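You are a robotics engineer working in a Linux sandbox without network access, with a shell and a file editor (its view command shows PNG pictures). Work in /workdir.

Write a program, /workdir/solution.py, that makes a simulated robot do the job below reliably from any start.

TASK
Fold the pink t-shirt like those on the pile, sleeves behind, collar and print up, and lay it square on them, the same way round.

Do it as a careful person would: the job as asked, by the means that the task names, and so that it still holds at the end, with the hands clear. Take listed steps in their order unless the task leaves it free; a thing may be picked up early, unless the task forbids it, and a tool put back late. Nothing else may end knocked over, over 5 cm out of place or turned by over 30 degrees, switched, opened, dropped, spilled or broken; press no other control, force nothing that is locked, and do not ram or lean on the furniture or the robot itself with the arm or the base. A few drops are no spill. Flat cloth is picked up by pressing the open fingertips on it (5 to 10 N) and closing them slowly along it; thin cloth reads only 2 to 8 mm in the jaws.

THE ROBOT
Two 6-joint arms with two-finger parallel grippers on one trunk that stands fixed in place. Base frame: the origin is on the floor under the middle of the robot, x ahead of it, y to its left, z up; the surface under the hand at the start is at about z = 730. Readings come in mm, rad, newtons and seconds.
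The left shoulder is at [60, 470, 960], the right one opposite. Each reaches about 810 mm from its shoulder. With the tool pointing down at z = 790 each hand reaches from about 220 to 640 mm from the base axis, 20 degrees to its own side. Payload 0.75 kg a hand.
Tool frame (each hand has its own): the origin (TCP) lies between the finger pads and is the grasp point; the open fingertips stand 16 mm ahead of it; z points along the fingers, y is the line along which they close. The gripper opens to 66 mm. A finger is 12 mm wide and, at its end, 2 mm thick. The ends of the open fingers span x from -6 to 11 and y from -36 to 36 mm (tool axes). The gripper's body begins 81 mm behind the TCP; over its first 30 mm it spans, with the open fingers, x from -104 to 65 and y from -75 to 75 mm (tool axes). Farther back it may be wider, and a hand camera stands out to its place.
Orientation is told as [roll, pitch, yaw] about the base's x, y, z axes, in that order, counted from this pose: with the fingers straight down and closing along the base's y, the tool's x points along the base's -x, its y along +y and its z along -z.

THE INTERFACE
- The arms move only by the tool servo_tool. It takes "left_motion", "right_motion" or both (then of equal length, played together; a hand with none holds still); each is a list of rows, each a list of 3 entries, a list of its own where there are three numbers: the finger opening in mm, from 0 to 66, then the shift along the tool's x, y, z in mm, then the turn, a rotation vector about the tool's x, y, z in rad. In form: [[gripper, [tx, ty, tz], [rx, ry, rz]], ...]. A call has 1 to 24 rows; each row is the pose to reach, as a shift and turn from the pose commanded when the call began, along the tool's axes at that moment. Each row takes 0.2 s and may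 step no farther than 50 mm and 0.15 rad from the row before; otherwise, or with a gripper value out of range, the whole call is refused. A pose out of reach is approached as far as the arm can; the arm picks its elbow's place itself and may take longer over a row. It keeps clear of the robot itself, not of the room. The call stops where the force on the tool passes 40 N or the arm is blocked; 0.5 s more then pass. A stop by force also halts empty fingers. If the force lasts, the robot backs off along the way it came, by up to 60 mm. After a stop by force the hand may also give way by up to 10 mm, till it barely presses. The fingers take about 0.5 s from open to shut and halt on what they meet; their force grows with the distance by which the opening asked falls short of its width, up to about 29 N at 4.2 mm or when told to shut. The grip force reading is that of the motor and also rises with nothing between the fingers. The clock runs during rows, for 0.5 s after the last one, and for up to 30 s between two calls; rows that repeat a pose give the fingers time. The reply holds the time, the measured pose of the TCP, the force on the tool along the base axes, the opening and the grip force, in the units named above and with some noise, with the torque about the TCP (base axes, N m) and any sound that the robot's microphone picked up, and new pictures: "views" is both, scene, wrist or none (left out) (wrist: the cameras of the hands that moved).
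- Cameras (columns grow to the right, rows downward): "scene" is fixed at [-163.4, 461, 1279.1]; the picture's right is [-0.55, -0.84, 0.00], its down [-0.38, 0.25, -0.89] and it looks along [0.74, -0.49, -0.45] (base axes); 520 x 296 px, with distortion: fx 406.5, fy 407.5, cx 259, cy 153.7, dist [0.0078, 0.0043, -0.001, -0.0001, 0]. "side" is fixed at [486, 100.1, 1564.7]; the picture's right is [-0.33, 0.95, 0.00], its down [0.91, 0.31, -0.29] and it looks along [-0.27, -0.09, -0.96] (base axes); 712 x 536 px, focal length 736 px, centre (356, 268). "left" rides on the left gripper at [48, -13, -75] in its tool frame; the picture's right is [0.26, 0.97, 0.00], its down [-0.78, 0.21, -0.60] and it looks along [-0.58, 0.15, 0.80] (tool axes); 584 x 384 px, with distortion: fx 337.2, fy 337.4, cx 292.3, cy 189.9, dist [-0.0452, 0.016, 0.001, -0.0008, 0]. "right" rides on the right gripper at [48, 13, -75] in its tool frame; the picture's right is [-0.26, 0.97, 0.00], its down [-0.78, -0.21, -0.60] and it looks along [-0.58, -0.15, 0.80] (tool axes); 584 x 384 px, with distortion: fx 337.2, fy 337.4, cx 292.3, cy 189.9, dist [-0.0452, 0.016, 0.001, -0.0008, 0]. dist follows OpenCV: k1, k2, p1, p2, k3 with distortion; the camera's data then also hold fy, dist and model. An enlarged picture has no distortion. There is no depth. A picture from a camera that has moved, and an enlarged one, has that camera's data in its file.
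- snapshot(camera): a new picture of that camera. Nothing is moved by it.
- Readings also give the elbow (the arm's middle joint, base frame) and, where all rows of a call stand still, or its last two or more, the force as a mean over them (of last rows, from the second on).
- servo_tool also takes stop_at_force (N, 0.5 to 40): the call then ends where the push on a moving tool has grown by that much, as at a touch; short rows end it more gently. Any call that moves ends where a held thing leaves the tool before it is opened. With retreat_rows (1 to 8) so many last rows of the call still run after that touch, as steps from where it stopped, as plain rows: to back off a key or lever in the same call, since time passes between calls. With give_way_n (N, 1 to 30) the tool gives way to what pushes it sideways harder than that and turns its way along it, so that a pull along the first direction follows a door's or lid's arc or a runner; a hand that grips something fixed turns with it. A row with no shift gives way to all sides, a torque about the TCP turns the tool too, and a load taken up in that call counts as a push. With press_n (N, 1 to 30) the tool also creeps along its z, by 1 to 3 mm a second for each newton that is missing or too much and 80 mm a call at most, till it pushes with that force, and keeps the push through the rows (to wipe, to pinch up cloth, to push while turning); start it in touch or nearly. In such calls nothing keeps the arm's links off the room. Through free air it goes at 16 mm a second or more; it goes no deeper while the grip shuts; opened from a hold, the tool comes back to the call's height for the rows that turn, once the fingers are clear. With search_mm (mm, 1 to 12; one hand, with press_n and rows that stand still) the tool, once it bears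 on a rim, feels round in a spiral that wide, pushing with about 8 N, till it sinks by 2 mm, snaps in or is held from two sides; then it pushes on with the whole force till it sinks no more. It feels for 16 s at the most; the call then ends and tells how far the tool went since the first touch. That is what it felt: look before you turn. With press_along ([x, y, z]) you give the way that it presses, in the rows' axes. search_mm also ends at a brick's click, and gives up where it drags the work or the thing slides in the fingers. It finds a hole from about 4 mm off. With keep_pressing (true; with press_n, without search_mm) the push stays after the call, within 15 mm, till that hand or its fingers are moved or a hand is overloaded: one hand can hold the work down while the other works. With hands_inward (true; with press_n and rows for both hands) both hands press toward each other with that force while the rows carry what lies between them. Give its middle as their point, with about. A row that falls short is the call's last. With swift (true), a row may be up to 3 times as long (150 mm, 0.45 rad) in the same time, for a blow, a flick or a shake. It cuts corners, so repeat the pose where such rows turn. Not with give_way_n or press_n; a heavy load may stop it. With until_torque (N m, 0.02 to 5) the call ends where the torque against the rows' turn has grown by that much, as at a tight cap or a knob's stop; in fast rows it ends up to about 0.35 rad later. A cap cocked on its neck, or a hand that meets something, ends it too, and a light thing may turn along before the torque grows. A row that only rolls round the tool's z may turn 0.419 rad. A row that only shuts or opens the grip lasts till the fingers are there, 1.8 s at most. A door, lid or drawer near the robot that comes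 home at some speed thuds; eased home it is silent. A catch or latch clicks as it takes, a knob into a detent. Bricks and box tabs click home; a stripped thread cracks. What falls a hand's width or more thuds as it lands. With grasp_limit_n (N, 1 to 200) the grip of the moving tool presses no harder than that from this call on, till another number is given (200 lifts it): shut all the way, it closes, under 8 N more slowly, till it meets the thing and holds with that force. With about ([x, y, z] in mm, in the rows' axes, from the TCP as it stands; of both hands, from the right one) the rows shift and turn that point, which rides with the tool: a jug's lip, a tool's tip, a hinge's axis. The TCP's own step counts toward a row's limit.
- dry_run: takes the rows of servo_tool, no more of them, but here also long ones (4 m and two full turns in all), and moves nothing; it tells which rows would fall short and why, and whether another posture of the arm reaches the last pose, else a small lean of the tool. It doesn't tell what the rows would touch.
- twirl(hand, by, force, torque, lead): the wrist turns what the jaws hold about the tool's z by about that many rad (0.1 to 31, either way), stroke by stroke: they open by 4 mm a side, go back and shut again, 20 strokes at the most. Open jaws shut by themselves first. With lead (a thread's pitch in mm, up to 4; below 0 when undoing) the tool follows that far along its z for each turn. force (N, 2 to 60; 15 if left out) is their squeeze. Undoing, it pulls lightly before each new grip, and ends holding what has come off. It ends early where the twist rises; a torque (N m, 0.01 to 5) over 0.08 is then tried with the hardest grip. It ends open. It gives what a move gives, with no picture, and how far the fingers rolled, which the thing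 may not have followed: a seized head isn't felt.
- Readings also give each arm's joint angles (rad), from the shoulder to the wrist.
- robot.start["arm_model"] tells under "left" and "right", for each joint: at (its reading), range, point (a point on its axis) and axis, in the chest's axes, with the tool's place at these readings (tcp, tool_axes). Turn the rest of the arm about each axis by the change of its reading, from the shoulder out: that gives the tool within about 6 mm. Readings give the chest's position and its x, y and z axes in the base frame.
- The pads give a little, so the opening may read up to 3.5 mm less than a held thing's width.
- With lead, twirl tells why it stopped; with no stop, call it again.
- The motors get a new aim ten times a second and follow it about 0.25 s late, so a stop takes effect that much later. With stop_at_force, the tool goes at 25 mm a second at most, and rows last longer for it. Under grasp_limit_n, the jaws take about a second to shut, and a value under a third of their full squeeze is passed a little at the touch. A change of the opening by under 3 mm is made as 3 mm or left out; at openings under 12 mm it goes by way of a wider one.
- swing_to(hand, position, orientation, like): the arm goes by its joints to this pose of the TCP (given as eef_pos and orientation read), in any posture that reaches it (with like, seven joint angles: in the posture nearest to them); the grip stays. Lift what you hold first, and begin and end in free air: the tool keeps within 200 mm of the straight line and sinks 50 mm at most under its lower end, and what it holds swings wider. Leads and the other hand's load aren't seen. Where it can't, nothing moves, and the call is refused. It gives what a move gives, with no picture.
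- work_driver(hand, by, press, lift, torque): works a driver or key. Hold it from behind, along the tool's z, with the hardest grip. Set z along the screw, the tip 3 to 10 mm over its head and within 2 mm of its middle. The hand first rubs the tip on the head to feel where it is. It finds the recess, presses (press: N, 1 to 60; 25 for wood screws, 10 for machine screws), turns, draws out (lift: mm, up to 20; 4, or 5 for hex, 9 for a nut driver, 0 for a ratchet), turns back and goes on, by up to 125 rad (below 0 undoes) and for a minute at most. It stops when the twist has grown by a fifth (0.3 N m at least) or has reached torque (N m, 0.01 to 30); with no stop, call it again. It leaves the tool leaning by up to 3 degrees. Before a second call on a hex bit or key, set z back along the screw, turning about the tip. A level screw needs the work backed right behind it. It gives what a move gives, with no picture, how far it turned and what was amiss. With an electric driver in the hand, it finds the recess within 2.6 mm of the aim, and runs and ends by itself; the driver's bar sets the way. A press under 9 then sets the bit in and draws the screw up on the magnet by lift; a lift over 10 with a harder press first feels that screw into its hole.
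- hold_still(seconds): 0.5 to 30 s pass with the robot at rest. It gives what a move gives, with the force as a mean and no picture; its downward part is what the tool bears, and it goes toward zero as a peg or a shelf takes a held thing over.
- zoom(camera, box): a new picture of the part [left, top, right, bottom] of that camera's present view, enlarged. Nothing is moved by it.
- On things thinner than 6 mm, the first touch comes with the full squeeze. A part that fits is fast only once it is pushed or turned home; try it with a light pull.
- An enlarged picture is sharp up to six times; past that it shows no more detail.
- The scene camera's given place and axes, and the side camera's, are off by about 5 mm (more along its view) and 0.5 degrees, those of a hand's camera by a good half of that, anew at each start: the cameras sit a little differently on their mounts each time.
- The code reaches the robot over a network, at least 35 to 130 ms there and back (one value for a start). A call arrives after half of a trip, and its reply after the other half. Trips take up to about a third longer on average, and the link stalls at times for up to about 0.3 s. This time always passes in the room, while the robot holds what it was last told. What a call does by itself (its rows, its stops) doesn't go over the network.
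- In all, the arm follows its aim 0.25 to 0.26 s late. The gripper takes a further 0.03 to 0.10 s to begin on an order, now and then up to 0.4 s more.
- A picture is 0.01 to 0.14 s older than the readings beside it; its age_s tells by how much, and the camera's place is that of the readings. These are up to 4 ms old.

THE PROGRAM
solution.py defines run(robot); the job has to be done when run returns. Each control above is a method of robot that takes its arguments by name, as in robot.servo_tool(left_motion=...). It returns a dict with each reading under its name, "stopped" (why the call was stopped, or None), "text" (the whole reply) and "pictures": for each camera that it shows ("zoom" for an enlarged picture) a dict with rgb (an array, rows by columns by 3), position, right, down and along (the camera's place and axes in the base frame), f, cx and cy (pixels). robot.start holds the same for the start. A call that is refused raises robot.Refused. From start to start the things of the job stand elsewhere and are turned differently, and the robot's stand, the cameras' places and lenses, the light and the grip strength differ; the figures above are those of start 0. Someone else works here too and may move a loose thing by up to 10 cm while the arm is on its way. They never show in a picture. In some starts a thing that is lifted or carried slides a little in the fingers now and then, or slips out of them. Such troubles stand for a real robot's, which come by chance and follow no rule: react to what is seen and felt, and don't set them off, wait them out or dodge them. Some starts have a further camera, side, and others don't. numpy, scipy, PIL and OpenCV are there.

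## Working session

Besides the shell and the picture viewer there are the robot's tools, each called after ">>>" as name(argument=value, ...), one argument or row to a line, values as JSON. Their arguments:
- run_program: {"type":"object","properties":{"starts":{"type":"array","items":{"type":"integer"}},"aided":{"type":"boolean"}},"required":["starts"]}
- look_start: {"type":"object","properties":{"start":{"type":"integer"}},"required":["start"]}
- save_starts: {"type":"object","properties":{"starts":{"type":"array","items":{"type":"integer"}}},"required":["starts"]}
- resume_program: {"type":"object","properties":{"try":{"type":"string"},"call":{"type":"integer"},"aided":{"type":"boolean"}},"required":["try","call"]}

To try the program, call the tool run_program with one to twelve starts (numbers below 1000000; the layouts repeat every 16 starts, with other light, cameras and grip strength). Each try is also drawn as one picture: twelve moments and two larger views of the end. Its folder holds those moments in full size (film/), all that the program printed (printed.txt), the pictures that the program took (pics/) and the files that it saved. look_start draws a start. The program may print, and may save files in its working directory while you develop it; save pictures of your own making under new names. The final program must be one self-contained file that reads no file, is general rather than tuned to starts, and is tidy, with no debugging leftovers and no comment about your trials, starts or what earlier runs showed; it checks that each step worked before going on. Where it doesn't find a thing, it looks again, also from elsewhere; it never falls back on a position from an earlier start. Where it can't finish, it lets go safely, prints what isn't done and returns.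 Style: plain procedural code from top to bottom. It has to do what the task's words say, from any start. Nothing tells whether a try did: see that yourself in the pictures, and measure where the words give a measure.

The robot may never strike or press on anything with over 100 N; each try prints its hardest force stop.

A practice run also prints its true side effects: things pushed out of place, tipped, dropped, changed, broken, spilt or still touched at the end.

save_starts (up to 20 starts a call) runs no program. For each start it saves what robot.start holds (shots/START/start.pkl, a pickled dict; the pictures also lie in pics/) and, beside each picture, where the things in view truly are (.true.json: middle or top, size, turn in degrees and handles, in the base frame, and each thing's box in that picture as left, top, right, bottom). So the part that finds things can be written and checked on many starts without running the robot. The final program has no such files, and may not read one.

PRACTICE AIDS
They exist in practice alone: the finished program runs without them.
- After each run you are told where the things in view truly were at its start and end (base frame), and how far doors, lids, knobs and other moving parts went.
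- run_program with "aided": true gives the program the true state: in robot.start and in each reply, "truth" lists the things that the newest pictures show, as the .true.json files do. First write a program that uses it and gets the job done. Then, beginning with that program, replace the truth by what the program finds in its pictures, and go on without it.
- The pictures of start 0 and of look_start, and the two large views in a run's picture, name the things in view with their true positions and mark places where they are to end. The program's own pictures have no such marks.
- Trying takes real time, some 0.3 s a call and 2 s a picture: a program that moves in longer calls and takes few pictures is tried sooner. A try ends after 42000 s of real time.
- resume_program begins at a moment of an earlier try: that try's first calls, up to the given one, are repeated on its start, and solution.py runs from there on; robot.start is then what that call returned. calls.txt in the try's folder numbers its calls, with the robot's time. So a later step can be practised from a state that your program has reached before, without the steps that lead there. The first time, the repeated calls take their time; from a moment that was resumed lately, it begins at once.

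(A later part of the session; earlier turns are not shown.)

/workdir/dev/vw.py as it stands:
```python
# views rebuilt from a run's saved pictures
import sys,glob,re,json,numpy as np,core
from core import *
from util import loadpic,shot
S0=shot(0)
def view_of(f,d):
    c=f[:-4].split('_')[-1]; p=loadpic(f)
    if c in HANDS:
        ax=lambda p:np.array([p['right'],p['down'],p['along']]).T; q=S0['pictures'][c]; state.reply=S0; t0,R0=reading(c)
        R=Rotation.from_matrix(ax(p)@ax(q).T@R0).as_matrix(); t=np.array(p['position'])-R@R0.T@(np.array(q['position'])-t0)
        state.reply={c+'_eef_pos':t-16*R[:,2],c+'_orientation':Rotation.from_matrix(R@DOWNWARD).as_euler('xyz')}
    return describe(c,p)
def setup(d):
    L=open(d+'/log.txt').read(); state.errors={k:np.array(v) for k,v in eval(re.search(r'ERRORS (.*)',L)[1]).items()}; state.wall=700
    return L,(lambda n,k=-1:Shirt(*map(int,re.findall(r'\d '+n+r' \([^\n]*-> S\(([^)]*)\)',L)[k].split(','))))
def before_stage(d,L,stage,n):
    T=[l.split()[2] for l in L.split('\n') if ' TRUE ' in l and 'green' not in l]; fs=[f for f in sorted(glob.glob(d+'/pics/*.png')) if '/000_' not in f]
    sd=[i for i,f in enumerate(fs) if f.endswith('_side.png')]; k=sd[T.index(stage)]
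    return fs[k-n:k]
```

```bash
cd /workdir && sed -n 420,930p dev/core.py
```

```text
    pixel = np.where(pixel[..., 2:] > 1, pixel[..., :2] / np.maximum(pixel[..., 2:], 1), -9)
    return cv2.remap(image.astype(np.float32), pixel.astype(np.float32), None, cv2.INTER_LINEAR)


def evidence(views, colour, height):
    """A map of the table: above 0 where the colour is seen, below 0 where something else is."""
    total, points = np.zeros(GRID.shape[:2], np.float32), above(GRID, height)
    for view in views:
        offset = points - camera_place(view, state.errors)[0]
        votes = np.where(view.hidden, 0, 2.0 * view.colours[colour] - 1)
        total += read_off(view, votes, points) * offset[..., 2] ** 2 / (offset ** 2).sum(-1)
    return total


def zones(shirt, points, margin):
    """Which points lie on the plain cloth, on the print, and in a band round the shirt."""
    distance = outside(shirt, points)
    from_print = np.linalg.norm(points - spot(shirt, PRINT_U), axis=-1) - PRINT_RADIUS
    return (distance < -margin) & (from_print > margin), from_print < -margin, (distance > margin) & (distance < margin + 35)


def search(views, colour, shirt, spread):
    """The place and heading, within spread of the shirt's, at which its shape fits best."""
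    seen = np.clip(evidence(views, colour, shirt.height), -1, 1)
    seen = cv2.copyMakeBorder(seen, 64, 64, 64, 64, cv2.BORDER_CONSTANT)
    points = np.stack(np.meshgrid(*[np.arange(-64, 65) * CELL] * 2, indexing="ij"), -1)
    best = (-np.inf, shirt)
    for heading in shirt.heading + np.arange(-spread, spread + 1, 3):
        cloth, _, band = zones(shirt._replace(x=0, y=0, heading=heading), points, 0)
        score = cv2.matchTemplate(seen, cloth.astype(np.float32) - band.astype(np.float32), cv2.TM_CCORR)
        x, y = GRID[np.unravel_index(score.argmax(), score.shape)]
        if score.max() > best[0]:
            best = (score.max(), shirt._replace(x=x, y=y, heading=wrapped(heading)))
    return best[1]


def refine(views, colour, shirt):
    """Fit the shirt's place and heading, and the folds of the pink one, to the edges in the views."""
    points, noise = map(np.concatenate, zip(*[landing(view, edge_rays(view, colour), shirt.height, state.errors) for view in views]))
    names = ["x", "y", "heading"]
    if colour == "pink":
        names += ["width", "taper"] * (shirt.folds > 0) + ["start"] * int(shirt.folds == 0 or is_packet(shirt))
    begin = values = np.array([getattr(shirt, name) for name in names], float)

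    def misfit(values):
        return np.r_[outside(shirt._replace(**dict(zip(names, values))), points) / noise, (values - begin) / 30]

    for scale in (10, 5, 2, 1):
        values = optimize.least_squares(misfit, values, loss="cauchy", f_scale=scale, max_nfev=25).x
    return shirt._replace(**dict(zip(names, values)))


def agreement(views, colour, shirt, margin=12):
    """The share of the shirt that is in view, and the share of it and round it that looks wrong."""
    seen = evidence(views, colour, shirt.height)
    cloth, _, band = zones(shirt, GRID, margin)
    wrong = (cloth & (seen < -0.2)).sum() + (band & (seen > 0.2)).sum()
    in_view = (cloth & (abs(seen) > 0.2)).sum()
    return in_view / max(cloth.sum(), 1), wrong / (in_view + 50)


def view_pose(hand, point, yaw, height, tilt):
    """A pose from which the hand's camera sees the point between the fingertips."""
    tilts, rolls = (grid.ravel() for grid in np.meshgrid(np.arange(-40, 41, 5), np.arange(-40, 41, 5)))
    tools = Rotation.from_euler("ZYX", np.c_[np.full(len(tilts), yaw), -tilts, rolls], degrees=True).as_matrix() @ DOWNWARD
    sight = tools @ [-0.38, 0.14 * HANDS[hand], 0.91]
    tips = point + sight * ((height + 90) / np.minimum(sight[:, 2], -0.3))[:, None] - tools @ [48, -13 * HANDS[hand], -91]
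    best = np.argmin(strain(hand, tips, tools) ** 2 + ((tilts - tilt) / 20) ** 2 + (rolls / 20) ** 2)
    return tips[best], tools[best]


def look_at(points, height, turn, tilt=-12):
    """Move the hands to where their cameras see these points, and take pictures."""
    goals = {hand: view_pose(hand, point, -HANDS[hand] * (90 - turn), height, tilt) for hand, point in points.items()}
    if len(goals) == 2:
        crowding = max(310 - (goals["left"][0][1] - goals["right"][0][1]), 0)
        goals = {hand: (tip + [0, HANDS[hand] * crowding / 2, 0], tool) for hand, (tip, tool) in goals.items()}
    move(goals, OPEN)
    return take_views(points)


def calibrate(views, shirt):
    """Fit the errors of the cameras and arms, and the flat shirt's place, to its outline in all views."""
    likely = {camera: np.r_[CAMERA_ERRORS, ARM_ERRORS] if camera in HANDS else 1.5 * CAMERA_ERRORS for camera in state.errors}
    cuts = np.cumsum([3] + [len(sizes) for sizes in likely.values()])
    rays = [edge_rays(view, "pink")[::2] for view in views]

    def unpack(values):
        place, *parts = np.split(values, cuts[:-1])
        moved = shirt._replace(x=shirt.x + 30 * place[0], y=shirt.y + 30 * place[1], heading=shirt.heading + 5 * place[2])
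        return moved, {camera: part * sizes for (camera, sizes), part in zip(likely.items(), parts)}

    def misfit(values, scale):
        moved, errors = unpack(values)
        points, noise = map(np.concatenate, zip(*[landing(view, ray, shirt.height, errors) for view, ray in zip(views, rays)]))
        miss = outside(moved, points) / noise / scale
        return np.r_[np.sign(miss) * np.sqrt(np.log1p(miss ** 2)) * min(scale, 2), values]

    values = np.zeros(cuts[-1])
    for scale in (15, 5, 2, 1):
        values = optimize.least_squares(misfit, values, args=(scale,), max_nfev=12, ftol=1e-3).x
    shirt, state.errors = unpack(values)
    return shirt


def survey():
    """Find the flat shirt; looking at it from several sides also tells how the arms misread."""
    views = take_views(state.errors)
    for _ in range(3):
        shirt = search(views, "pink", FLAT, 45)
        centre = np.clip((shirt.x, shirt.y), (350, -200), (550, 250))
        views = []
        for turn, height, tilt, shift in ((100, 330, -8, 100), (45, 360, -5, 60), (-10, 340, -12, 60)):
            views += look_at({hand: above(centre + (0, side * shift), 0) for hand, side in HANDS.items()}, height, turn, tilt)
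        views += take_views(["scene"])
        shirt = calibrate(views, search(views, "pink", shirt, 12))
        shares = [agreement([view], "pink", shirt, 8) for view in views if view.camera in HANDS]
        if agreement(views, "pink", shirt)[0] > 0.7 and max(wrong for _, wrong in shares) < 0.06:
            return shirt
        state.errors = {camera: 0 * errors for camera, errors in state.errors.items()}
    raise Trouble("the pink t-shirt wasn't found lying flat")


def find(colour, expected, hands=tuple(HANDS), spread=30, tolerance=0.1, turn=0):
    """Look for a shirt of one of the expected shapes, from elsewhere too if need be."""
    shirt = expected[0]
    for swing, height, widening in ((0, 330, 1), (40, 380, 2), (-20, 380, 2)):
        centre, apart = np.clip(middle_of(shirt), (300, -640), (560, 250)), 55 * (len(hands) - 1)
        views = look_at({hand: above(centre + (0, HANDS[hand] * apart), shirt.height) for hand in hands}, height, turn + swing)
        views += take_views(["scene"] if len(hands) == 2 else [])
        fits = [refine(views, colour, search(views, colour, shape, spread * widening)) for shape in expected]
        shirt = min(fits, key=lambda fit: agreement(views, colour, fit)[1])
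        in_view, wrong = agreement(views, colour, shirt)
        if in_view > 0.65 and wrong < tolerance:
            return shirt
        if in_view < 0.15:
            shirt = expected[0]
    raise Trouble("the %s doesn't lie as expected" % ("pink t-shirt" if colour == "pink" else "pile"))


def still_there(colour, shirt, hands):
    """Whether the shirt lies where it did, as seen from close by or else by a look from above."""
    if agreement(take_views([*hands, "scene"]), colour, shirt, 15)[1] < 0.12:
        return True
    poses, gap = {hand: pose(hand) for hand in hands}, max(state.gap[hand] for hand in hands)
    if not lies_at(find(colour, [shirt], hands), middle_of(shirt), shirt.heading, 12, 4):
        return False
    move(poses, gap)
    return True


def is_pleated(packet):
    """Whether a line of shade crosses the plain cloth between the folded shirt's print and collar."""
    points = above(spot(packet, *np.mgrid[350:386, -60:61]), packet.height)
    shades = [np.median(np.log1p(read_off(view, view.light, points)), 0)
              for view in take_views(HANDS) if read_off(view, ~view.hidden, points).mean() > 0.9]
    return any(np.ptp(ndimage.gaussian_filter1d(shade, 2) - ndimage.gaussian_filter1d(shade, 10)) > 0.15 for shade in shades)


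def find_pile():
    views = take_views(["right", "scene"])
    guess = search(views, "green", FOLDED, 45)
    in_view, wrong = agreement(views, "green", guess, 25)
    return find("green", [guess if in_view > 0.1 and wrong < 0.3 else FOLDED], ["right"], spread=90)


# ---------------------------------------------------------------- handling

def sliding_grips(shirt, goal):
    """Two places to press on, and tool axes, that stay within reach while the shirt slides to goal."""
    width = (shirt.width if shirt.folds else 165) - 28
    u, v, yaw, tilt = (grid.ravel() for grid in np.meshgrid(
        np.linspace(50, 380, 12), np.linspace(-width, width, 8), (-30, 0, 30), (-20, 0, 12, 24), indexing="ij"))
    costs, tools = {}, {}
    turn = goal.heading - shirt.heading
    for hand, side in HANDS.items():
        begin = yaw - side * 70 - turn / 2
        cost = (tilt / 24) ** 2 + (yaw / 60) ** 2
        for share in np.linspace(0, 1, 5):
            between = Shirt(*(a + (b - a) * share for a, b in zip(shirt, goal)))
            cost += strain(hand, above(spot(between, u, v), -15), tool_axes(begin + turn * share, tilt)) ** 2 / 10
        best = cost.reshape(-1, 12).argmin(1) + np.arange(0, len(u), 12)
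        costs[hand], tools[hand] = cost[best], tool_axes(begin[best], tilt[best])
    u, v = u[::12], v[::12]
    total = costs["left"][:, None] + costs["right"]
    total += (np.hypot(u[:, None] + u - 2 * MIDDLE, v[:, None] + v) / 60) ** 2
    total += (np.maximum(260 - np.hypot(u[:, None] - u, v[:, None] - v), 0) / 30) ** 2
    total += 10 * ((abs(v[:, None]) < 25) | (abs(v) < 25) | (v[:, None] * v > 0))
    for lying in (shirt, goal):
        places = spot(lying, u, v)
        total += (np.maximum(60 - (places[:, None, 1] - places[:, 1]), 0) / 10) ** 2
    chosen = np.unravel_index(total.argmin(), total.shape)
    return {hand: (spot(shirt, u[k], v[k]), tools[hand][k]) for hand, k in zip(HANDS, chosen)}


def carry_along(hands, begin, shifts, turns, stretch=0, **options):
    """Move the hands as one body: they turn about the point begin while it shifts, and draw apart by the share stretch."""
    centre, spins = np.r_[begin, 0], turned(np.outer(np.radians(turns), UP))
    scales = 1 + np.outer(np.linspace(0, stretch, len(turns)), [1, 1, 0])
    play({hand: [(centre + np.r_[shift, 0] + spin @ (pose(hand)[0] - centre) * scale, spin @ pose(hand)[1], state.gap[hand])
                 for shift, spin, scale in zip(shifts, spins, scales)] for hand in hands}, **options)


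def press(hands, newtons):
    """Options for a move in which these hands keep pressing straight down."""
    down = np.mean([-UP @ pose(hand)[1] for hand in hands], 0)
    return {"press_n": newtons, "press_along": (down / np.linalg.norm(down)).tolist()}


def press_down(grips, gap, height, newtons):
    """Set the fingertips on the cloth, till they sink no farther."""
    descend(grips, gap, height + 8)
    for _ in range(3):
        before = {hand: pose(hand)[0][2] for hand in grips}
        set_fingers(grips, [gap] * 3, **press(grips, newtons))
        if all(before[hand] - pose(hand)[0][2] < 7 for hand in grips):
            return


def slide_shirt(shirt, place, heading):
    """Slide and turn the shirt on the table under both hands' fingertips."""
    for _ in range(4):
        if lies_at(shirt, place, heading, 30, 8):
            return shirt
        goal = placed(shirt, place, heading)
        grips = sliding_grips(shirt, goal)
        hover(grips, 24)
        if still_there("pink", shirt, HANDS):
            press_down(grips, 24, shirt.height, 5)
            way, turn = place - middle_of(shirt), heading - shirt.heading
            shares = eased(max(abs(turn) / 7, np.linalg.norm(way) / 15))
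            carry_along(HANDS, middle_of(shirt), np.outer(1 - (1 - shares) ** 2, way), shares * turn, stretch=0.06, **press(HANDS, 5))
            shift_by(dict.fromkeys(HANDS, 70 * UP), step=35)
            shirt = goal
        shirt = find("pink", [shirt])
    raise Trouble("the pink t-shirt couldn't be turned")


def thickness(hand):
    """What the fingers hold, as a firm grip would read it."""
    return state.reply[hand + "_grip_width"] - 0.05 * max(25 - state.reply[hand + "_gripper_force"], 0)


def work_fingers(hands, gaps, drift, newtons):
    """Open or close the pressing fingers; the hands shift by drift for each mm that the fingers close."""
    play({hand: [(pose(hand)[0] + np.r_[drift, 0] * (state.gap[hand] - gap) + pose(hand)[1][:, 0] * 0.1 * row, pose(hand)[1], gap)
                 for row, gap in enumerate(gaps)] for hand in hands}, grasp_limit_n=25, **press(hands, newtons))


def holding(hands):
    return all(thickness(hand) > 1.4 for hand in hands)


def pinch(grips, gap, least, height, newtons, drift=np.zeros(2)):
    """Press the open fingertips on the cloth, close them and lift a little; tell whether they hold it."""
    hands = list(grips)
    press_down(grips, gap, height, newtons)
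    for attempt in range(3):
        work_fingers(hands, [*range(gap - 5, 7, -5), 5, 0, 0], drift, min(newtons + 2 * attempt, 10))
        hands = [hand for hand in hands if thickness(hand) < least]
        if not hands or attempt == 2 or (attempt == 1 and not holding(hands)):
            break
        work_fingers(hands, np.linspace(0, gap, 5)[1:], drift, 3)
        set_fingers(hands, [gap] * 3, **press(hands, min(newtons + 2 * attempt + 2, 10)))
    if holding(grips):
        play({hand: [(pose(hand)[0] + UP * rise, pose(hand)[1], 0) for rise in (10, 22, 34)] for hand in grips})
    if holding(grips):
        return True
    let_go(grips, gap)
    return False


def fold_side(shirt):
    """Lift the next side along its fold line, let the flap hang, and lay the shirt back on top of it."""
    side, gap = (1, -1)[shirt.folds], 44
    at_hem, at_shoulder, fall = SIDE_FOLDS[shirt.folds]
    reach, lift = fall[0]
    rise = [(0, 15), (8, 40), (0.35 * reach, 0.72 * lift), (0.8 * reach, lift), (reach, lift)]
    for attempt in range(4):
        ends = {"left": (396 - 6 * attempt, at_shoulder), "right": (shirt.start + 22 + 6 * attempt, at_hem)}
        inward = -side * direction(shirt.heading + 90)
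        places = {hand: spot(shirt, u, side * (v + gap / 2)) for hand, (u, v) in ends.items()}
        grips = {hand: (xy, level_tool(hand, xy, shirt.heading - 90 - 90 * HANDS[hand])) for hand, xy in places.items()}
        hover(grips, gap)
        shapes = [shirt]
        if still_there("pink", shirt, HANDS) and pinch(grips, gap, 2.5, shirt.height, 6, inward / 2):
            slack = max(shirt.start, 0)
            line = {hand: spot(shirt, u + HANDS[hand] * slack / 2, side * v) for hand, (u, v) in ends.items()}
            for corners, lean in ((rise, RISE_LEAN), (fall, FALL_LEAN)):
                follow({hand: np.array([above(line[hand] + inward * d, z) for d, z in curve(corners, 28)]) for hand in HANDS},
                       {hand: leaned(tool, heading_of(inward), lean) for hand, (_, tool) in grips.items()})
            let_go(HANDS)
            shapes.insert(0, shirt._replace(folds=shirt.folds + 1, start=0, height=10))
        seen = find("pink", shapes)
        if seen.folds > shirt.folds and seen.width < 115:
            return seen
        shirt = seen if seen.folds == shirt.folds else placed(shirt, middle_of(seen), seen.heading)
    raise Trouble("a side of it didn't fold under")


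def draw_pile():
    """Slide the pile under the right hand's fingertips to where both hands reach over it."""
    for _ in range(5):
        pile, centre = state.pile, middle_of(state.pile)
        if lies_at(pile, PILE_PLACE, PILE_HEADING, 22, 9):
            return
        grips = {"right": (centre, level_tool("right", centre, pile.heading + 60))}
        hover(grips, OPEN, PILE_HEIGHT)
        if still_there("green", pile, list(grips)):
            state.home = state.home or pile
            press_down(grips, OPEN, PILE_HEIGHT, 9)
            way, turn = (PILE_PLACE - centre) * 1.03, PILE_HEADING - pile.heading
            shares = eased(max(np.linalg.norm(way) / 18, abs(turn) / 5))
            carry_along(grips, centre, np.outer(shares, way), shares * turn, **press(grips, 9))
            shift_by({"right": 70 * UP}, step=35)
            pile = placed(pile, PILE_PLACE, PILE_HEADING)
        state.pile = find("green", [pile], ["right"], spread=45)
    if not lies_at(state.pile, PILE_PLACE, PILE_HEADING, 45, 20):
        raise Trouble("the pile couldn't be drawn within reach")


def carry_strip(corners, apart, step, tilt, lean, per_call=24):
    """Take the strip's fold through corners of (place, height, heading), held at v = apart on either side."""
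    points = curve([(*xy, height, heading) for xy, height, heading in corners], step)
    places, heights, headings = points[:, :2], points[:, 2], points[:, 3]
    tips = {hand: np.c_[places + side * apart * direction(headings + 90), TABLE + heights] for hand, side in HANDS.items()}
    tools = {hand: leaned(tool_axes(headings[-1] - side * 90, tilt), headings[-1], lean) for hand, side in HANDS.items()}
    follow(tips, tools, per_call=per_call)


def lift_strip(shirt):
    """Pinch the strip where it is to fold in half and raise it a little; tell where it lay and is held."""
    gap = 50
    for _ in range(4):
        held = shirt._replace(heading=shirt.heading + GRIP_TURN)
        grips = {hand: (spot(held, HALF_FOLD, side * max(held.width - 45, 41)), tool_axes(held.heading - side * 90, PINCH_TILT))
                 for hand, side in HANDS.items()}
        hover(grips, gap)
        if not still_there("green", state.pile, ["right"]):
            state.pile = find_pile()
            draw_pile()
        elif still_there("pink", shirt, HANDS) and pinch(grips, gap, 4.4, shirt.height, 7):
            apart = np.linalg.norm(pose("left")[0] - pose("right")[0]) / 2 + STRETCH
            low, high = ((spot(held, HALF_FOLD + along), height, held.heading) for along, height in ((0, 20), (24, 130)))
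            carry_strip([low, high], apart, 30, PINCH_TILT + 4, 4)
            if holding(HANDS):
                return held, apart
            carry_strip([high, low], apart, 30, PINCH_TILT, 0)
            let_go(HANDS)
        shirt = find("pink", [shirt])
    raise Trouble("it couldn't be lifted by its middle")


def lay_on_pile(shirt):
    """Lift the strip by its middle and lay it on the pile, from the collar end to the fold."""
    shirt, apart = lift_strip(shirt)
    pile = state.pile
    rise = [(spot(shirt, HALF_FOLD + along), height, shirt.heading) for along, height in ((24, 130), (40, 220), (40, 300), (40, 327))]
    top, landed, low, down = ((spot(pile, PACKET_MIDDLE + along), PILE_HEIGHT + height, pile.heading) for along, height in LANDING)
    carry_strip([*rise, top], apart, 30, HANG_TILT, 12)
    if not holding(HANDS):
        raise Trouble("it slipped out of the fingers")
    carry_strip([top, landed], apart, 15, HANG_TILT, 12, per_call=2)
    carry_strip([landed, low], apart, 24, HANG_TILT, 12, per_call=4)
    carry_strip([low, down], apart, 18, PINCH_TILT, 12, per_call=3)
    let_go(HANDS)
    state.pile, state.top = pile._replace(height=PILE_HEIGHT + 22), "pink"
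    neaten(pile)


def square_up(pile):
    """Nudge both sides of the folded shirt in line with the pile's, with the fingers wide apart and then close."""
    def beside(v):
        return {hand: (spot(pile, PACKET_MIDDLE + 47, side * v), tool_axes(pile.heading - side * 90, 18)) for hand, side in HANDS.items()}

    for gap in (46, 16):
        hover(beside(140), gap, PILE_HEIGHT)
        descend(beside(140), gap, 37)
        for stops in ([(115, 37)] * 2, [(92, 37)] * 2, [(92, 37)] * 2, [(107, 40), (127, 52), (132, 90), (132, 130)]):
            play({hand: [(above(beside(v)[hand][0], height), beside(v)[hand][1], gap) for v, height in stops] for hand in HANDS})


def smooth(packet):
    """Stroke the folded shirt's chest outward with both hands."""
    gap, height, u = 40, PILE_HEIGHT + 10, 400
    grips = {hand: (spot(packet, u, side * 45), tool_axes(packet.heading - side * 90, PINCH_TILT)) for hand, side in HANDS.items()}
    hover(grips, gap, height)
    press_down(grips, gap, height, 3)
    carry_along(HANDS, spot(packet, u), np.zeros((6, 2)), np.zeros(6), stretch=0.9, **press(HANDS, 3))
    shift_by(dict.fromkeys(HANDS, 70 * UP), step=35)


def neaten(pile):
    """Square up the folded shirt, and smooth it if it shows a pleat."""
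    for attempt in range(3):
        if attempt:
            smooth(state.pile)
        square_up(pile)
        state.pile = find("pink", [state.pile], tolerance=0.25)
        if not lies_at(state.pile, middle_of(pile), pile.heading, 25, 15):
            raise Trouble("it came to lie askew")
        if not is_pleated(state.pile):
            return
    raise Trouble("a pleat stays in it")


def push_plan(pile, side):
    """A push on one side of the pile, along a gentle curve toward its home, and what it leaves to do."""
    normal, depth = pile.heading + side, 92 if side % 180 else 114
    centre, shares = middle_of(pile), eased(11)

    def path(values):
        steps = np.diff(shares, prepend=0) * values[0]
        bends = np.repeat(values[1:], 3) * steps
        return np.cumsum(direction(normal + np.cumsum(bends) - bends / 2) * steps[:, None], 0), np.cumsum(bends)

    def miss(values):
        shifts, turns = path(values)
        return np.r_[(centre + shifts[-1] - middle_of(state.home)) / 15, (pile.heading + turns[-1] - state.home.heading) / 8, 3 * values[1:]]

    fit = optimize.least_squares(miss, [50, 0, 0, 0, 0], bounds=([5] + [-0.24] * 4, [520] + [0.24] * 4), x_scale=[1000, 1, 1, 1, 1])
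    shifts, turns = path(fit.x)
    contact = centre - depth * direction(normal) - 95 * fit.x[1:].mean() * direction(normal + 90)
    begin = contact - 28 * direction(normal)
    spins = turned(np.outer(np.radians(turns), UP))
    tips = np.vstack([above(begin, 8), above(centre + shifts, 8) + spins @ np.r_[contact - centre, 0]])
    tilts = np.arange(28, -1, -2)
    tools = np.concatenate([tool_axes(normal, tilts), tool_axes(normal + 180, -tilts)])
    strains = strain("right", tips[:, None], np.concatenate([tools[None], spins[:, None] @ tools])).max(0)
    best = np.argmin(strains + np.tile(28 - tilts, 2) / 4)
    return SimpleNamespace(begin=begin, contact=contact, tool=tools[best], shifts=shifts, turns=turns, normal=normal,
                           cost=fit.cost + (strains[best] / 12) ** 2 + (side > 0))


def push_pile(pile):
    """Push the pile toward its home with the right hand's two fingertips; tell where it should be now."""
    push = min((push_plan(pile, side) for side in (-90, 0, 90, 180)), key=lambda plan: plan.cost)
    grips = {"right": (push.begin, push.tool)}
    hover(grips, OPEN, 30)
    descend(grips, OPEN, 11)
    if pose("right")[0][2] > TABLE + 25:
        shift_by({"right": 90 * UP})
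        return pile
    play({"right": [(above(xy, 11), push.tool, OPEN) for xy in np.linspace(push.begin, push.contact, 3)[1:]]})
    rows = np.linspace(0, 11, max(round(np.linalg.norm(push.shifts[-1]) / 16), 3))
    x, y, turns = (np.interp(rows, range(12), column) for column in (*push.shifts.T, push.turns))
    carry_along(grips, middle_of(pile), np.c_[x, y], turns, per_call=8)
    back = np.r_[direction(push.normal + turns[-1]) * -30, 0]
    follow({"right": pose("right")[0] + np.array([back / 2, back, back + 45 * UP, back + 90 * UP])})
    return placed(pile, middle_of(pile) + push.shifts[-1], pile.heading + turns[-1])


def put_pile_back():
    if state.home is None:
        return
    pile, place = state.pile, middle_of(state.home)
    for attempt in range(5):
        if lies_at(pile, place, state.home.heading, 20 + 4 * attempt, 14 + 3 * attempt):
            return
        pile = find(state.top, [push_pile(pile)], ["right"], spread=21, tolerance=0.25, turn=140)
    if not lies_at(pile, place, state.home.heading, 42, 26):
        raise Trouble("it didn't follow the pushes")


def work_place(shirt, pile):
    """Where the flat shirt can turn clear of the wall and the pile."""
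    corners = spot(pile, np.linspace(MIDDLE, 449, 9), 105)
    room = np.sqrt(np.maximum(295 ** 2 - (corners[:, 0] - 400) ** 2, 0))
    return np.array([400, np.clip(max((corners[:, 1] + room).max(), min(shirt.y + 90, 40)), -40, 140)])


def fold_and_stack():
    shirt = survey()
    state.wall = spot(shirt, 449)[0] + 35
    state.pile = find_pile()
    if shirt.y < -45:
        shirt = slide_shirt(shirt, np.array([min(shirt.x, 440), 20]), shirt.heading)
    shirt = slide_shirt(shirt, work_place(shirt, state.pile), 90)
    shirt = fold_side(fold_side(shirt))
    shirt = slide_shirt(shirt, STRIP_PLACE, STRIP_HEADING)
    draw_pile()
    lay_on_pile(shirt)


def stand_clear():
    """Lower and let go of any cloth still held, and take the hands up and to their sides."""
    shut = [hand for hand in HANDS if state.gap[hand] == 0]
    if shut:
        shift_by({hand: UP * min(TABLE + 100 - pose(hand)[0][2], 0) for hand in shut})
        let_go(shut, OPEN)
    low = [hand for hand in HANDS if pose(hand)[0][2] < TABLE + 140]
    if low:
        shift_by({hand: UP * (TABLE + 150 - pose(hand)[0][2]) for hand in low})
    move({hand: (np.array([330, 380 * side, 1020.0]), tool_axes(-side * 60)) for hand, side in HANDS.items()})


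def run(robot):
    state.robot, state.reply, state.wall = robot, robot.start, 680
    state.gap = dict.fromkeys(HANDS, OPEN)
    state.errors = {"left": np.zeros(15), "right": np.zeros(15), "scene": np.zeros(6)}
    state.pile, state.home, state.top = None, None, "green"
    for step, failure in ((fold_and_stack, "The pink t-shirt isn't folded square on the pile"),
                          (stand_clear, "The hands aren't clear"),
                          (put_pile_back, "The pile isn't back in its place"),
                          (stand_clear, "The hands aren't clear")):
        try:
            step()
        except (Trouble, robot.Refused) as trouble:
            print("%s: %s." % (failure, trouble))
```

```bash
cd /workdir/dev && cat cm.py; echo ------; cat mk.sh; echo -----; cat cn.py; echo ----; cat xs.py; echo ----; cat v5.py; ls ..
```

```text
# cm.py RUN [truth file] -> packet measures of a clean run from its own wrist pictures; a.png
import sys,os,pickle
from vw import *
from PIL import Image
from concurrent.futures import ProcessPoolExecutor
def plane(p,view,frame,z):
    U,V=np.meshgrid(np.arange(150,-151,-1.),np.arange(150,-151,-1.),indexing='ij')
    xy=np.array(frame[:2])+U[...,None]*direction(frame[2])+V[...,None]*direction(frame[2]+90)
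    pos,ax=camera_place(view,state.errors); P=(np.dstack([xy,0*U+z])-pos)@ax@view.lens.T; X,Y=(P[...,0]/P[...,2]).astype('f4'),(P[...,1]/P[...,2]).astype('f4')
    rgb=cv2.undistort(np.array(p['rgb'],np.uint8),view.lens,np.array(p.get('dist',[0]*5),float))
    return cv2.remap(rgb,X,Y,cv2.INTER_LINEAR),cv2.remap(view.colours['pink'].astype('f4'),X,Y,cv2.INTER_LINEAR)>.5,U,V
def solid(m):
    lab,n=ndimage.label(ndimage.binary_closing(m,iterations=2)); return ndimage.binary_fill_holes(lab==(1+np.argmax(np.bincount(lab.ravel())[1:]) if n else 0))
def text(m,U,V):
    rows=[i for i in range(301) if m[i].sum()>120]
    if not rows: return 'no packet'
    Lf=np.array([V[i][m[i]].max() for i in rows]); Rt=np.array([V[i][m[i]].min() for i in rows]); W=Lf-Rt; near,far=U[m].min(),U[m].max(); bw=Lf.max()-Rt.min()
    return 'size %3.0fx%3.0f w %3.0f/%3.0f edges L%+3.0f R%+3.0f N%+3.0f F%+3.0f out %2.0f,%2.0f'%(bw,far-near,W[-30],np.median(W),Lf.max()-94.5,-Rt.min()-94.5,-near-114.5,far-114.5,Lf.max()-np.median(Lf),np.median(Rt)-Rt.min())
def boxed(im,nm):
    im=im.copy()
    for k,col in((0,(0,0,255)),(25,(255,0,0))): cv2.rectangle(im,(int(55.5-k),int(35.5-k)),(int(244.5+k),int(264.5+k)),col,1)
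    cv2.putText(im,nm,(3,296),0,.42,(200,0,0)); return im
def one(d):
    n=d.split('start')[1]; fs=[f for f in sorted(glob.glob(d+'/pics/*.png')) if '/000_' not in f]; cam=[f[:-4].split('_')[-1] for f in fs]
    state.wall=700; state.errors={"left": np.zeros(15), "right": np.zeros(15), "scene": np.zeros(6)}
    V=[view_of(f,d) for f in fs[:10]]; calibrate(V[3:],search(V[3:],'pink',search(V[:3],'pink',FLAT,45),12))
    high=lambda i:json.load(open(fs[i][:-4]+'.json'))['position'][2]>1020
    k=max(i for i in range(len(fs)-2) if cam[i:i+3]==['left','right','scene'] and high(i) and high(i+1))
    j=max(i for i in range(k) if cam[i]=='right' and high(i) and cam[i-1]!='left' and cam[i+1]!='scene')
    v=[view_of(fs[j],d)]; pile=refine(v,'green',search(v,'green',placed(FOLDED,PILE_PLACE,PILE_HEADING),45)); fr=(*middle_of(pile),pile.heading)
    (a,ma,U,Vv),(b,mb,_,_)=[plane(loadpic(fs[i]),view_of(fs[i],d),fr,784) for i in(k,k+1)]
    m=solid(np.where(Vv>0,ma,mb)); t=text(m,U,Vv); ims=[boxed(np.where((Vv>0)[...,None],a,b),n+' laid')]
    if n in TRUTH:
        x,y,h=TRUTH[n]; i=max(i for i in range(len(fs)) if cam[i]=='right' and high(i))
        c,mc,_,_=plane(loadpic(fs[i]),view_of(fs[i],d),(x,y,h+90),786); t+=' | end '+text(solid(mc),U,Vv); ims.append(boxed(c,n+' end'))
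    return n+' '+t,ims
TRUTH={}
if os.path.exists('truth.txt'):
    for l in open('truth.txt'): w=l.split(); TRUTH[w[0]]=tuple(map(float,w[1:]))
if __name__=='__main__':
    ds=[d for run in sys.argv[1].split(',') for d in sorted(glob.glob(f'/workdir/runs/{run}*'),key=lambda d:int(d.split('start')[1]))]
    with ProcessPoolExecutor(4) as ex: R=list(ex.map(one,ds))
    for t,_ in R: print(t)
    ims=[i for _,x in R for i in x]; c=6
    while len(ims)%c: ims.append(ims[0]*0)
    Image.fromarray(np.vstack([np.hstack(ims[i:i+c]) for i in range(0,len(ims),c)])).save('a.png')
------
#!/bin/bash
# mk.sh RUN_startN xfile "dict(...)" : builds a resume program
[ -f st_$1.py ] || python3 rs.py $1 > st_$1.py
(cat core.py tail.py st_$1.py $2; echo "V=$3"; echo "globals().update(V); VARIANTS={k:V for k in range(-1,16)}") > ../solution.py
-----
# cn.py RUN_start stage -> call number at which that stage's log line was written
import sys,re
d='/workdir/runs/'+sys.argv[1]; t=[float(l.split()[0]) for l in open(d+'/log.txt') if re.match(r' *[\d.]+ '+sys.argv[2]+' ',l)][-1]
print(sys.argv[1],max(int(l.split()[0]) for l in open(d+'/calls.txt') if float(l.split()[1])<=t+0.25 and (float(l.split()[1])<=t+0.05 or 'snap' in l)))
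----
def score(packet):
    points = above(spot(packet, *np.mgrid[350:386, -60:61]), packet.height)
    shades = [np.median(np.log1p(read_off(view, view.light, points)), 0) for view in take_views(HANDS)]
    return [int(100*np.ptp(ndimage.gaussian_filter1d(shade, 2) - ndimage.gaussian_filter1d(shade, 10))) for shade in shades]
def resumed(robot):
    restore(robot); state.pile=PILE._replace(height=64); clear('stand_clear')
    for attempt in range(3):
        state.pile=find("pink",[state.pile],tolerance=0.25); p=score(state.pile); print(fmt(state.pile),p)
        if (attempt and max(p)<12) or attempt==2: break
        smooth(state.pile); square_up(PILE); clear('stand_clear')
----
VARIANTS={}
def extra():
    f=straighten
    def g(packet,pile):
        LOG('packet',fmt(packet),'pile',fmt(pile),'shoulders',fmt(np.array(on_shirt(pile,spot(packet,412)))),'fold',fmt(np.array(on_shirt(pile,spot(packet,packet.start)))))
        clear('pre'); f(packet,pile); clear('mid')
    globals()['straighten']=g
EXTRA=[extra]
dev
pics
runs
shots
solution.py
start0
```

```bash
cd /workdir/dev && sed -i 's/gaussian_filter1d(shade, 10)) > 0.15/gaussian_filter1d(shade, 10)) > 0.13/' core.py && cp core.py ../solution.py && cp core.py core_075.py && cat tail.py; echo -----; cat me.py; echo ----; ls st_*; cat st_064_start145.py; cat rs.py; ls ../runs | tail -30
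```

```text
# ================= DEV =================
import traceback, time
LAY=[(451,90),(463,142),(446,-35),(424,12),(428,103),(497,-88),(465,115),(463,129),(417,-122),(440,121),(424,167),(464,-64),(481,138),(499,-105),(449,-34),(453,50)]
_log=open('log.txt','w')
def LOG(*a): print('%5.1f'%state.reply['time_s'],*a,file=_log,flush=True)
def fmt(x):
    if isinstance(x,Shirt): return 'S(%s)'%','.join('%.0f'%v for v in x)
    if isinstance(x,np.ndarray) and x.size<16: return str(np.round(x).astype(int).tolist()).replace(' ','')
    if isinstance(x,(float,np.floating)): return '%.2f'%x
    if isinstance(x,(tuple,list)): return '('+','.join(fmt(v) for v in x[:6] if not isinstance(v,SimpleNamespace))+')'
    if isinstance(x,dict): return '{'+','.join(k[0]+fmt(v[0] if isinstance(v,tuple) else v) for k,v in x.items())+'}'
    return str(x)[:20]
def hands_txt(): return ' '.join(f"{h[0]}{fmt(pose(h)[0])}w{state.reply[h+'_grip_width']}/{state.reply[h+'_gripper_force']:.0f}F{fmt(np.array(state.reply[h+'_ft_force']))}" for h in HANDS)
def side(tag):
    try: r=state.robot.snapshot(camera='side')
    except Exception: r=state.robot.snapshot(camera='scene')
    for t in r.get('truth') or []:
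        if 'pink' in t['name']: LOG('  TRUE',tag,fmt(np.array(t['own_corners']+[t['neck']])),fmt(np.array(t['centre'])),int(t['top_z']))
        elif 'folded' in t['name'] and 'green' in t['name']: LOG('  TRUE green',fmt(np.array(t['centre'])),t.get('turn',t.get('yaw')))
def wrap(name,before=None,after=None,args=True):
    f=globals()[name]
    def g(*a,**k):
        if before: before(*a,**k)
        r=f(*a,**k)
        LOG(name,fmt(a) if args else '','->',fmt(r if r is not None else state.pile))
        if after: after(*a,**k)
        return r
    globals()[name]=g
class Spy:
    def __init__(s,r): s.r=r; s.start=r.start; s.Refused=r.Refused
    def __getattr__(s,n): return getattr(s.r,n)
    def servo_tool(s,**k):
        r=s.r.servo_tool(**k); state.reply=r
        ex=[l for l in r['text'].split('\n') if not l.startswith(('time_s','left_','right_','chest','left joints','right joints'))]
        LOG('    .',max(len(k.get(h+'_motion') or []) for h in HANDS),'P' if 'press_n' in k else '',hands_txt(),*([r['stopped'],ex] if ex or r['stopped'] else []))
        return r
def layout(robot):
    for t in robot.start.get('truth') or []:
        if 'pink' in t['name']: return int(np.argmin(np.linalg.norm(np.array(LAY)-t['centre'][:2],axis=1)))
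    return -1
_run=run
def run(robot):
    L=layout(robot); state.reply=robot.start
    V=VARIANTS.get(L,{}); globals().update(V); print('L',L,{k:(v if k not in ('RISE','FALL') else v[1]) for k,v in V.items() if k!='FALL'})
    for n in('agreement','search','refine','calibrate'): wrap(n)
    for n in('survey','find_pile','slide_shirt','fold_side','draw_pile','lay_on_pile','push_pile','stand_clear'): wrap(n,after=lambda *a,n=n,**k:side(n))
    wrap('carry_strip',after=lambda *a,**k:[LOG('  lean',[fmt(np.degrees(lean_and_yaw(h,pose(h)[1]))) for h in HANDS]),side('carry')],args=False); wrap('pinch'); wrap('let_go',before=lambda *a,**k:FILM and state.reply['left_eef_pos'][2]>765 and [side('held'),state.robot.snapshot(camera='scene')])
    for f in EXTRA: f()
    try: (resumed if 'resumed' in globals() else _run)(Spy(robot))
    except Exception as e: traceback.print_exc(file=_log); print('ERR',repr(e))
    LOG('ERRORS',{k:np.round(v,5).tolist() for k,v in state.errors.items()}); LOG('errors',*[fmt(np.r_[e[:3],np.degrees(e[3:6]),e[6:9],np.degrees(e[9:])]) for e in state.errors.values()])
    print('t',state.reply['time_s'])
FILM=True; EXTRA=[]; VARIANTS={}
def restore(robot):
    state.robot,state.reply=robot,robot.start; state.errors={k:np.array(v) for k,v in ERR.items()}; state.wall=spot(FLAT0,449)[0]+35
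    state.gap={h:(min(robot.start[h+'_grip_width'],66) if robot.start[h+'_grip_width']>12 else 0) for h in HANDS}
def clear(tag):
    move({'left':(np.array([330,330,1020.]),tool_axes(-60)),'right':(np.array([300,-470,1020.]),tool_axes(30))}); side(tag)
def zoom_at(p,r=190,cam='scene'):
    q=state.robot.snapshot(camera=cam)['pictures'][cam]
    d=np.array(p)-q['position']; z=d@q['along']; u,v=q['f']*(d@q['right'])/z+q['cx'],q['f']*(d@q['down'])/z+q['cy']; k=r*q['f']/z; H,W=np.shape(q['rgb'])[:2]
    try: state.robot.zoom(camera=cam,box=[int(max(u-k,0)),int(max(v-k,0)),int(min(u+k,W-1)),int(min(v+k,H-1))])
    except Exception as e: LOG('zoom',e)
-----
# me.py RUN[,RUN..] [stage[:n]] -> packet measures in the pile's frame from the side camera; a.png with upright views
import sys,glob,re,json,numpy as np,cv2
from util import *
from scipy import ndimage
def frames(d,stage):
    L=open(d+'/log.txt').read().split('\n'); fs=[f for f in sorted(glob.glob(d+'/pics/*_side.png')) if '/000_' not in f]
    T=[i for i,l in enumerate(L) if ' TRUE ' in l and 'green' not in l]; g=None
    for k,i in enumerate(T):
        if 'TRUE green' in L[i+1]: v=L[i+1].split(); g=np.array(json.loads(v[3])[:2],float),float(v[4])+90
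        w=L[i].split()
        if re.fullmatch(stage,w[2]) and k<len(fs) and g: yield w[2],fs[k],g,np.array(json.loads(w[3]),float),int(w[5])
def measure(f,g,C,top,z=786):
    p=loadpic(f); a=np.radians(g[1]); E=np.array([[np.cos(a),np.sin(a)],[-np.sin(a),np.cos(a)]])
    U,V=np.meshgrid(np.arange(150,-151,-1.),np.arange(150,-151,-1.),indexing='ij'); P=np.dstack([g[0]+np.dstack([U,V])@E,0*U+z])-p['position']
    D=P@p['along']; X,Y=p['f']*(P@p['right'])/D+p['cx'],p['f']*(P@p['down'])/D+p['cy']
    im=cv2.remap(np.array(p['rgb'],np.uint8),X.astype('f4'),Y.astype('f4'),cv2.INTER_LINEAR); ok=im.sum(2)>0
    r=cv2.GaussianBlur(im.astype('f4'),(0,0),1)+4; red,yel=np.log(r[...,0]/r[...,1]),np.log(r[...,1]/r[...,2]); rim=ok&((abs(U)>142)|(abs(V)>142))
    red-=np.median(red[rim]); yel-=np.median(yel[rim]); m=((red-1.3*np.maximum(yel-.04,0)>.15) if z>780 else (red<-.1))&ok
    lab,n=ndimage.label(m); m=ndimage.binary_fill_holes(lab==(1+np.argmax(np.bincount(lab.ravel())[1:]) if n else 0)); cut=(ndimage.binary_dilation(m,iterations=3)&~ok).any()
    rows=[i for i in range(301) if m[i].sum()>120]; Lf=np.array([V[i][m[i]].max() for i in rows]); Rt=np.array([V[i][m[i]].min() for i in rows]); W=Lf-Rt
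    near,far=U[m].min(),U[m].max(); bw=Lf.max()-Rt.min(); n=(C[4,:2]-g[0])@E.T
    txt='size %3.0fx%3.0f w %3.0f/%3.0f/%3.0f edges L%+3.0f R%+3.0f N%+3.0f F%+3.0f out %2.0f,%2.0f fill %.2f neck %3.0f,%3.0f h%d%s'%(bw,far-near,W[-30],np.median(W),W.max(),Lf.max()-94.5,-Rt.min()-94.5,-near-114.5,far-114.5,Lf.max()-np.median(Lf),np.median(Rt)-Rt.min(),m.sum()/bw/(far-near),*n,top-772,' CUT'*int(cut))
    for k,col in((0,(0,0,255)),(25,(255,0,0))): cv2.rectangle(im,(int(55.5-k),int(35.5-k)),(int(244.5+k),int(264.5+k)),col,1)
    return txt,im
if __name__=='__main__':
    stage,*nth=(sys.argv[2] if len(sys.argv)>2 else 'stand_clear:0').split(':'); ims=[]
    for run in sys.argv[1].split(','):
        for d in sorted(glob.glob(f'/workdir/runs/{run}*'),key=lambda d:int(d.split('start')[1])):
            F=list(frames(d,stage)); F=[F[int(nth[0])]] if nth and F else F
            for tag,f,g,C,top in F:
                t,im=measure(f,g,C,top); nm=d.split('/')[-1].replace('start',''); note=open(d+'/printed.txt').readline().strip().replace("'",'').split('{')[-1][:-1].replace(' ','').replace('_TILT','')[:44]
                print(nm,'' if nth else tag,t,note); cv2.putText(im,nm+' '+('' if nth else tag),(3,296),0,.42,(200,0,0)); ims.append(im)
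    c=min(6,len(ims))
    while len(ims)%c: ims.append(ims[0]*0)
    Image.fromarray(np.vstack([np.hstack(ims[i:i+c]) for i in range(0,len(ims),c)])).save('/workdir/dev/a.png')
----
st_017_start24.py
st_026_start23.py
st_029_start36.py
st_029_start37.py
st_038_start48.py
st_038_start61.py
st_044_start83.py
st_050_start126.py
st_052_start130.py
st_052_start133.py
st_052_start136.py
st_052_start138.py
st_055_start116.py
st_055_start95.py
st_060_start135.py
st_060_start139.py
st_061_start130.py
st_061_start136.py
st_061_start141.py
st_064_start145.py
st_064_start147.py
ERR={'left': [1.38889, 1.54335, 1.42914, -0.00487, 0.00138, 0.001, 0.25561, 2.40431, -2.291, 0.01422, 0.00437, -0.00523, -0.02003, -0.0049, 0.02659], 'right': [2.21875, 2.34223, -2.53818, 0.004, 0.00401, 0.00267, 0.75784, -4.86869, 4.50644, -0.01517, -0.00452, -0.00753, 0.06737, 0.00839, 0.00414], 'scene': [-0.62184, 1.97221, 0.23026, 0.0023, -0.00203, 0.00789]}
FLAT0=Shirt(456.2,146.1,1.4,0,89.0,0.0,0.0,2.0)
PILE=Shirt(283.7,-187.9,18.6,2,89.0,0.0,225.0,34.0)
# rs.py RUN_start -> python literals of the calibration and last estimates, for resumed experiments
import sys,glob,re,json,numpy as np,core
from core import *
from util import loadpic,shot
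def literals(run):
    d='/workdir/runs/'+run; L=open(d+'/log.txt').read().split('\n')
    e=[l for l in L if 'ERRORS ' in l]
    if e: errors=e[0].split('ERRORS ')[1]
    else:
        s0=shot(int(run.split('start')[1])); state.errors={"left": np.zeros(15), "right": np.zeros(15), "scene": np.zeros(6)}; V=[]
        for f in [f for f in sorted(glob.glob(d+'/pics/*.png')) if '/000_' not in f][3:10]:
            c=f[:-4].split('_')[-1]; p=loadpic(f)
            if c in HANDS:
                ax=lambda p:np.array([p['right'],p['down'],p['along']]).T; q=s0['pictures'][c]; state.reply=s0; t0,R0=reading(c)
                R=Rotation.from_matrix(ax(p)@ax(q).T@R0).as_matrix(); t=np.array(p['position'])-R@R0.T@(np.array(q['position'])-t0)
                state.reply={c+'_eef_pos':t-16*R[:,2],c+'_orientation':Rotation.from_matrix(R@DOWNWARD).as_euler('xyz')}
            V.append(describe(c,p))
        S=Shirt(*map(int,re.search(r'survey \(\) -> S\(([^)]*)',' '.join(L))[1].split(','))); print('#',calibrate(V,S)[:3],S[:3],file=sys.stderr)
        errors=str({k:np.round(v,5).tolist() for k,v in state.errors.items()})
    g=lambda n,k=-1:'Shirt(%s)'%re.findall(r'\d '+n+r' \([^\n]*-> S\(([^)]*)\)','\n'.join(L))[k]
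    return f"ERR={errors}\nFLAT0={g('survey')}\nSTRIP={g('slide_shirt')}\nPILE={g('draw_pile')}\nHOME={g('find_pile')}\n"
if __name__=='__main__': print(literals(sys.argv[1]))
064_start145
064_start146
064_start147
064_start148
064_start149
064_start150
064_start151
064_start152
064_start153
065_start147
066_start147
067_start147
068_start142
068_start143
068_start144
068_start145
068_start146
068_start147
068_start148
068_start149
068_start150
068_start151
068_start152
068_start153
069_start139
070_start135
071_start136
072_start136
073_start135
074_start141
```

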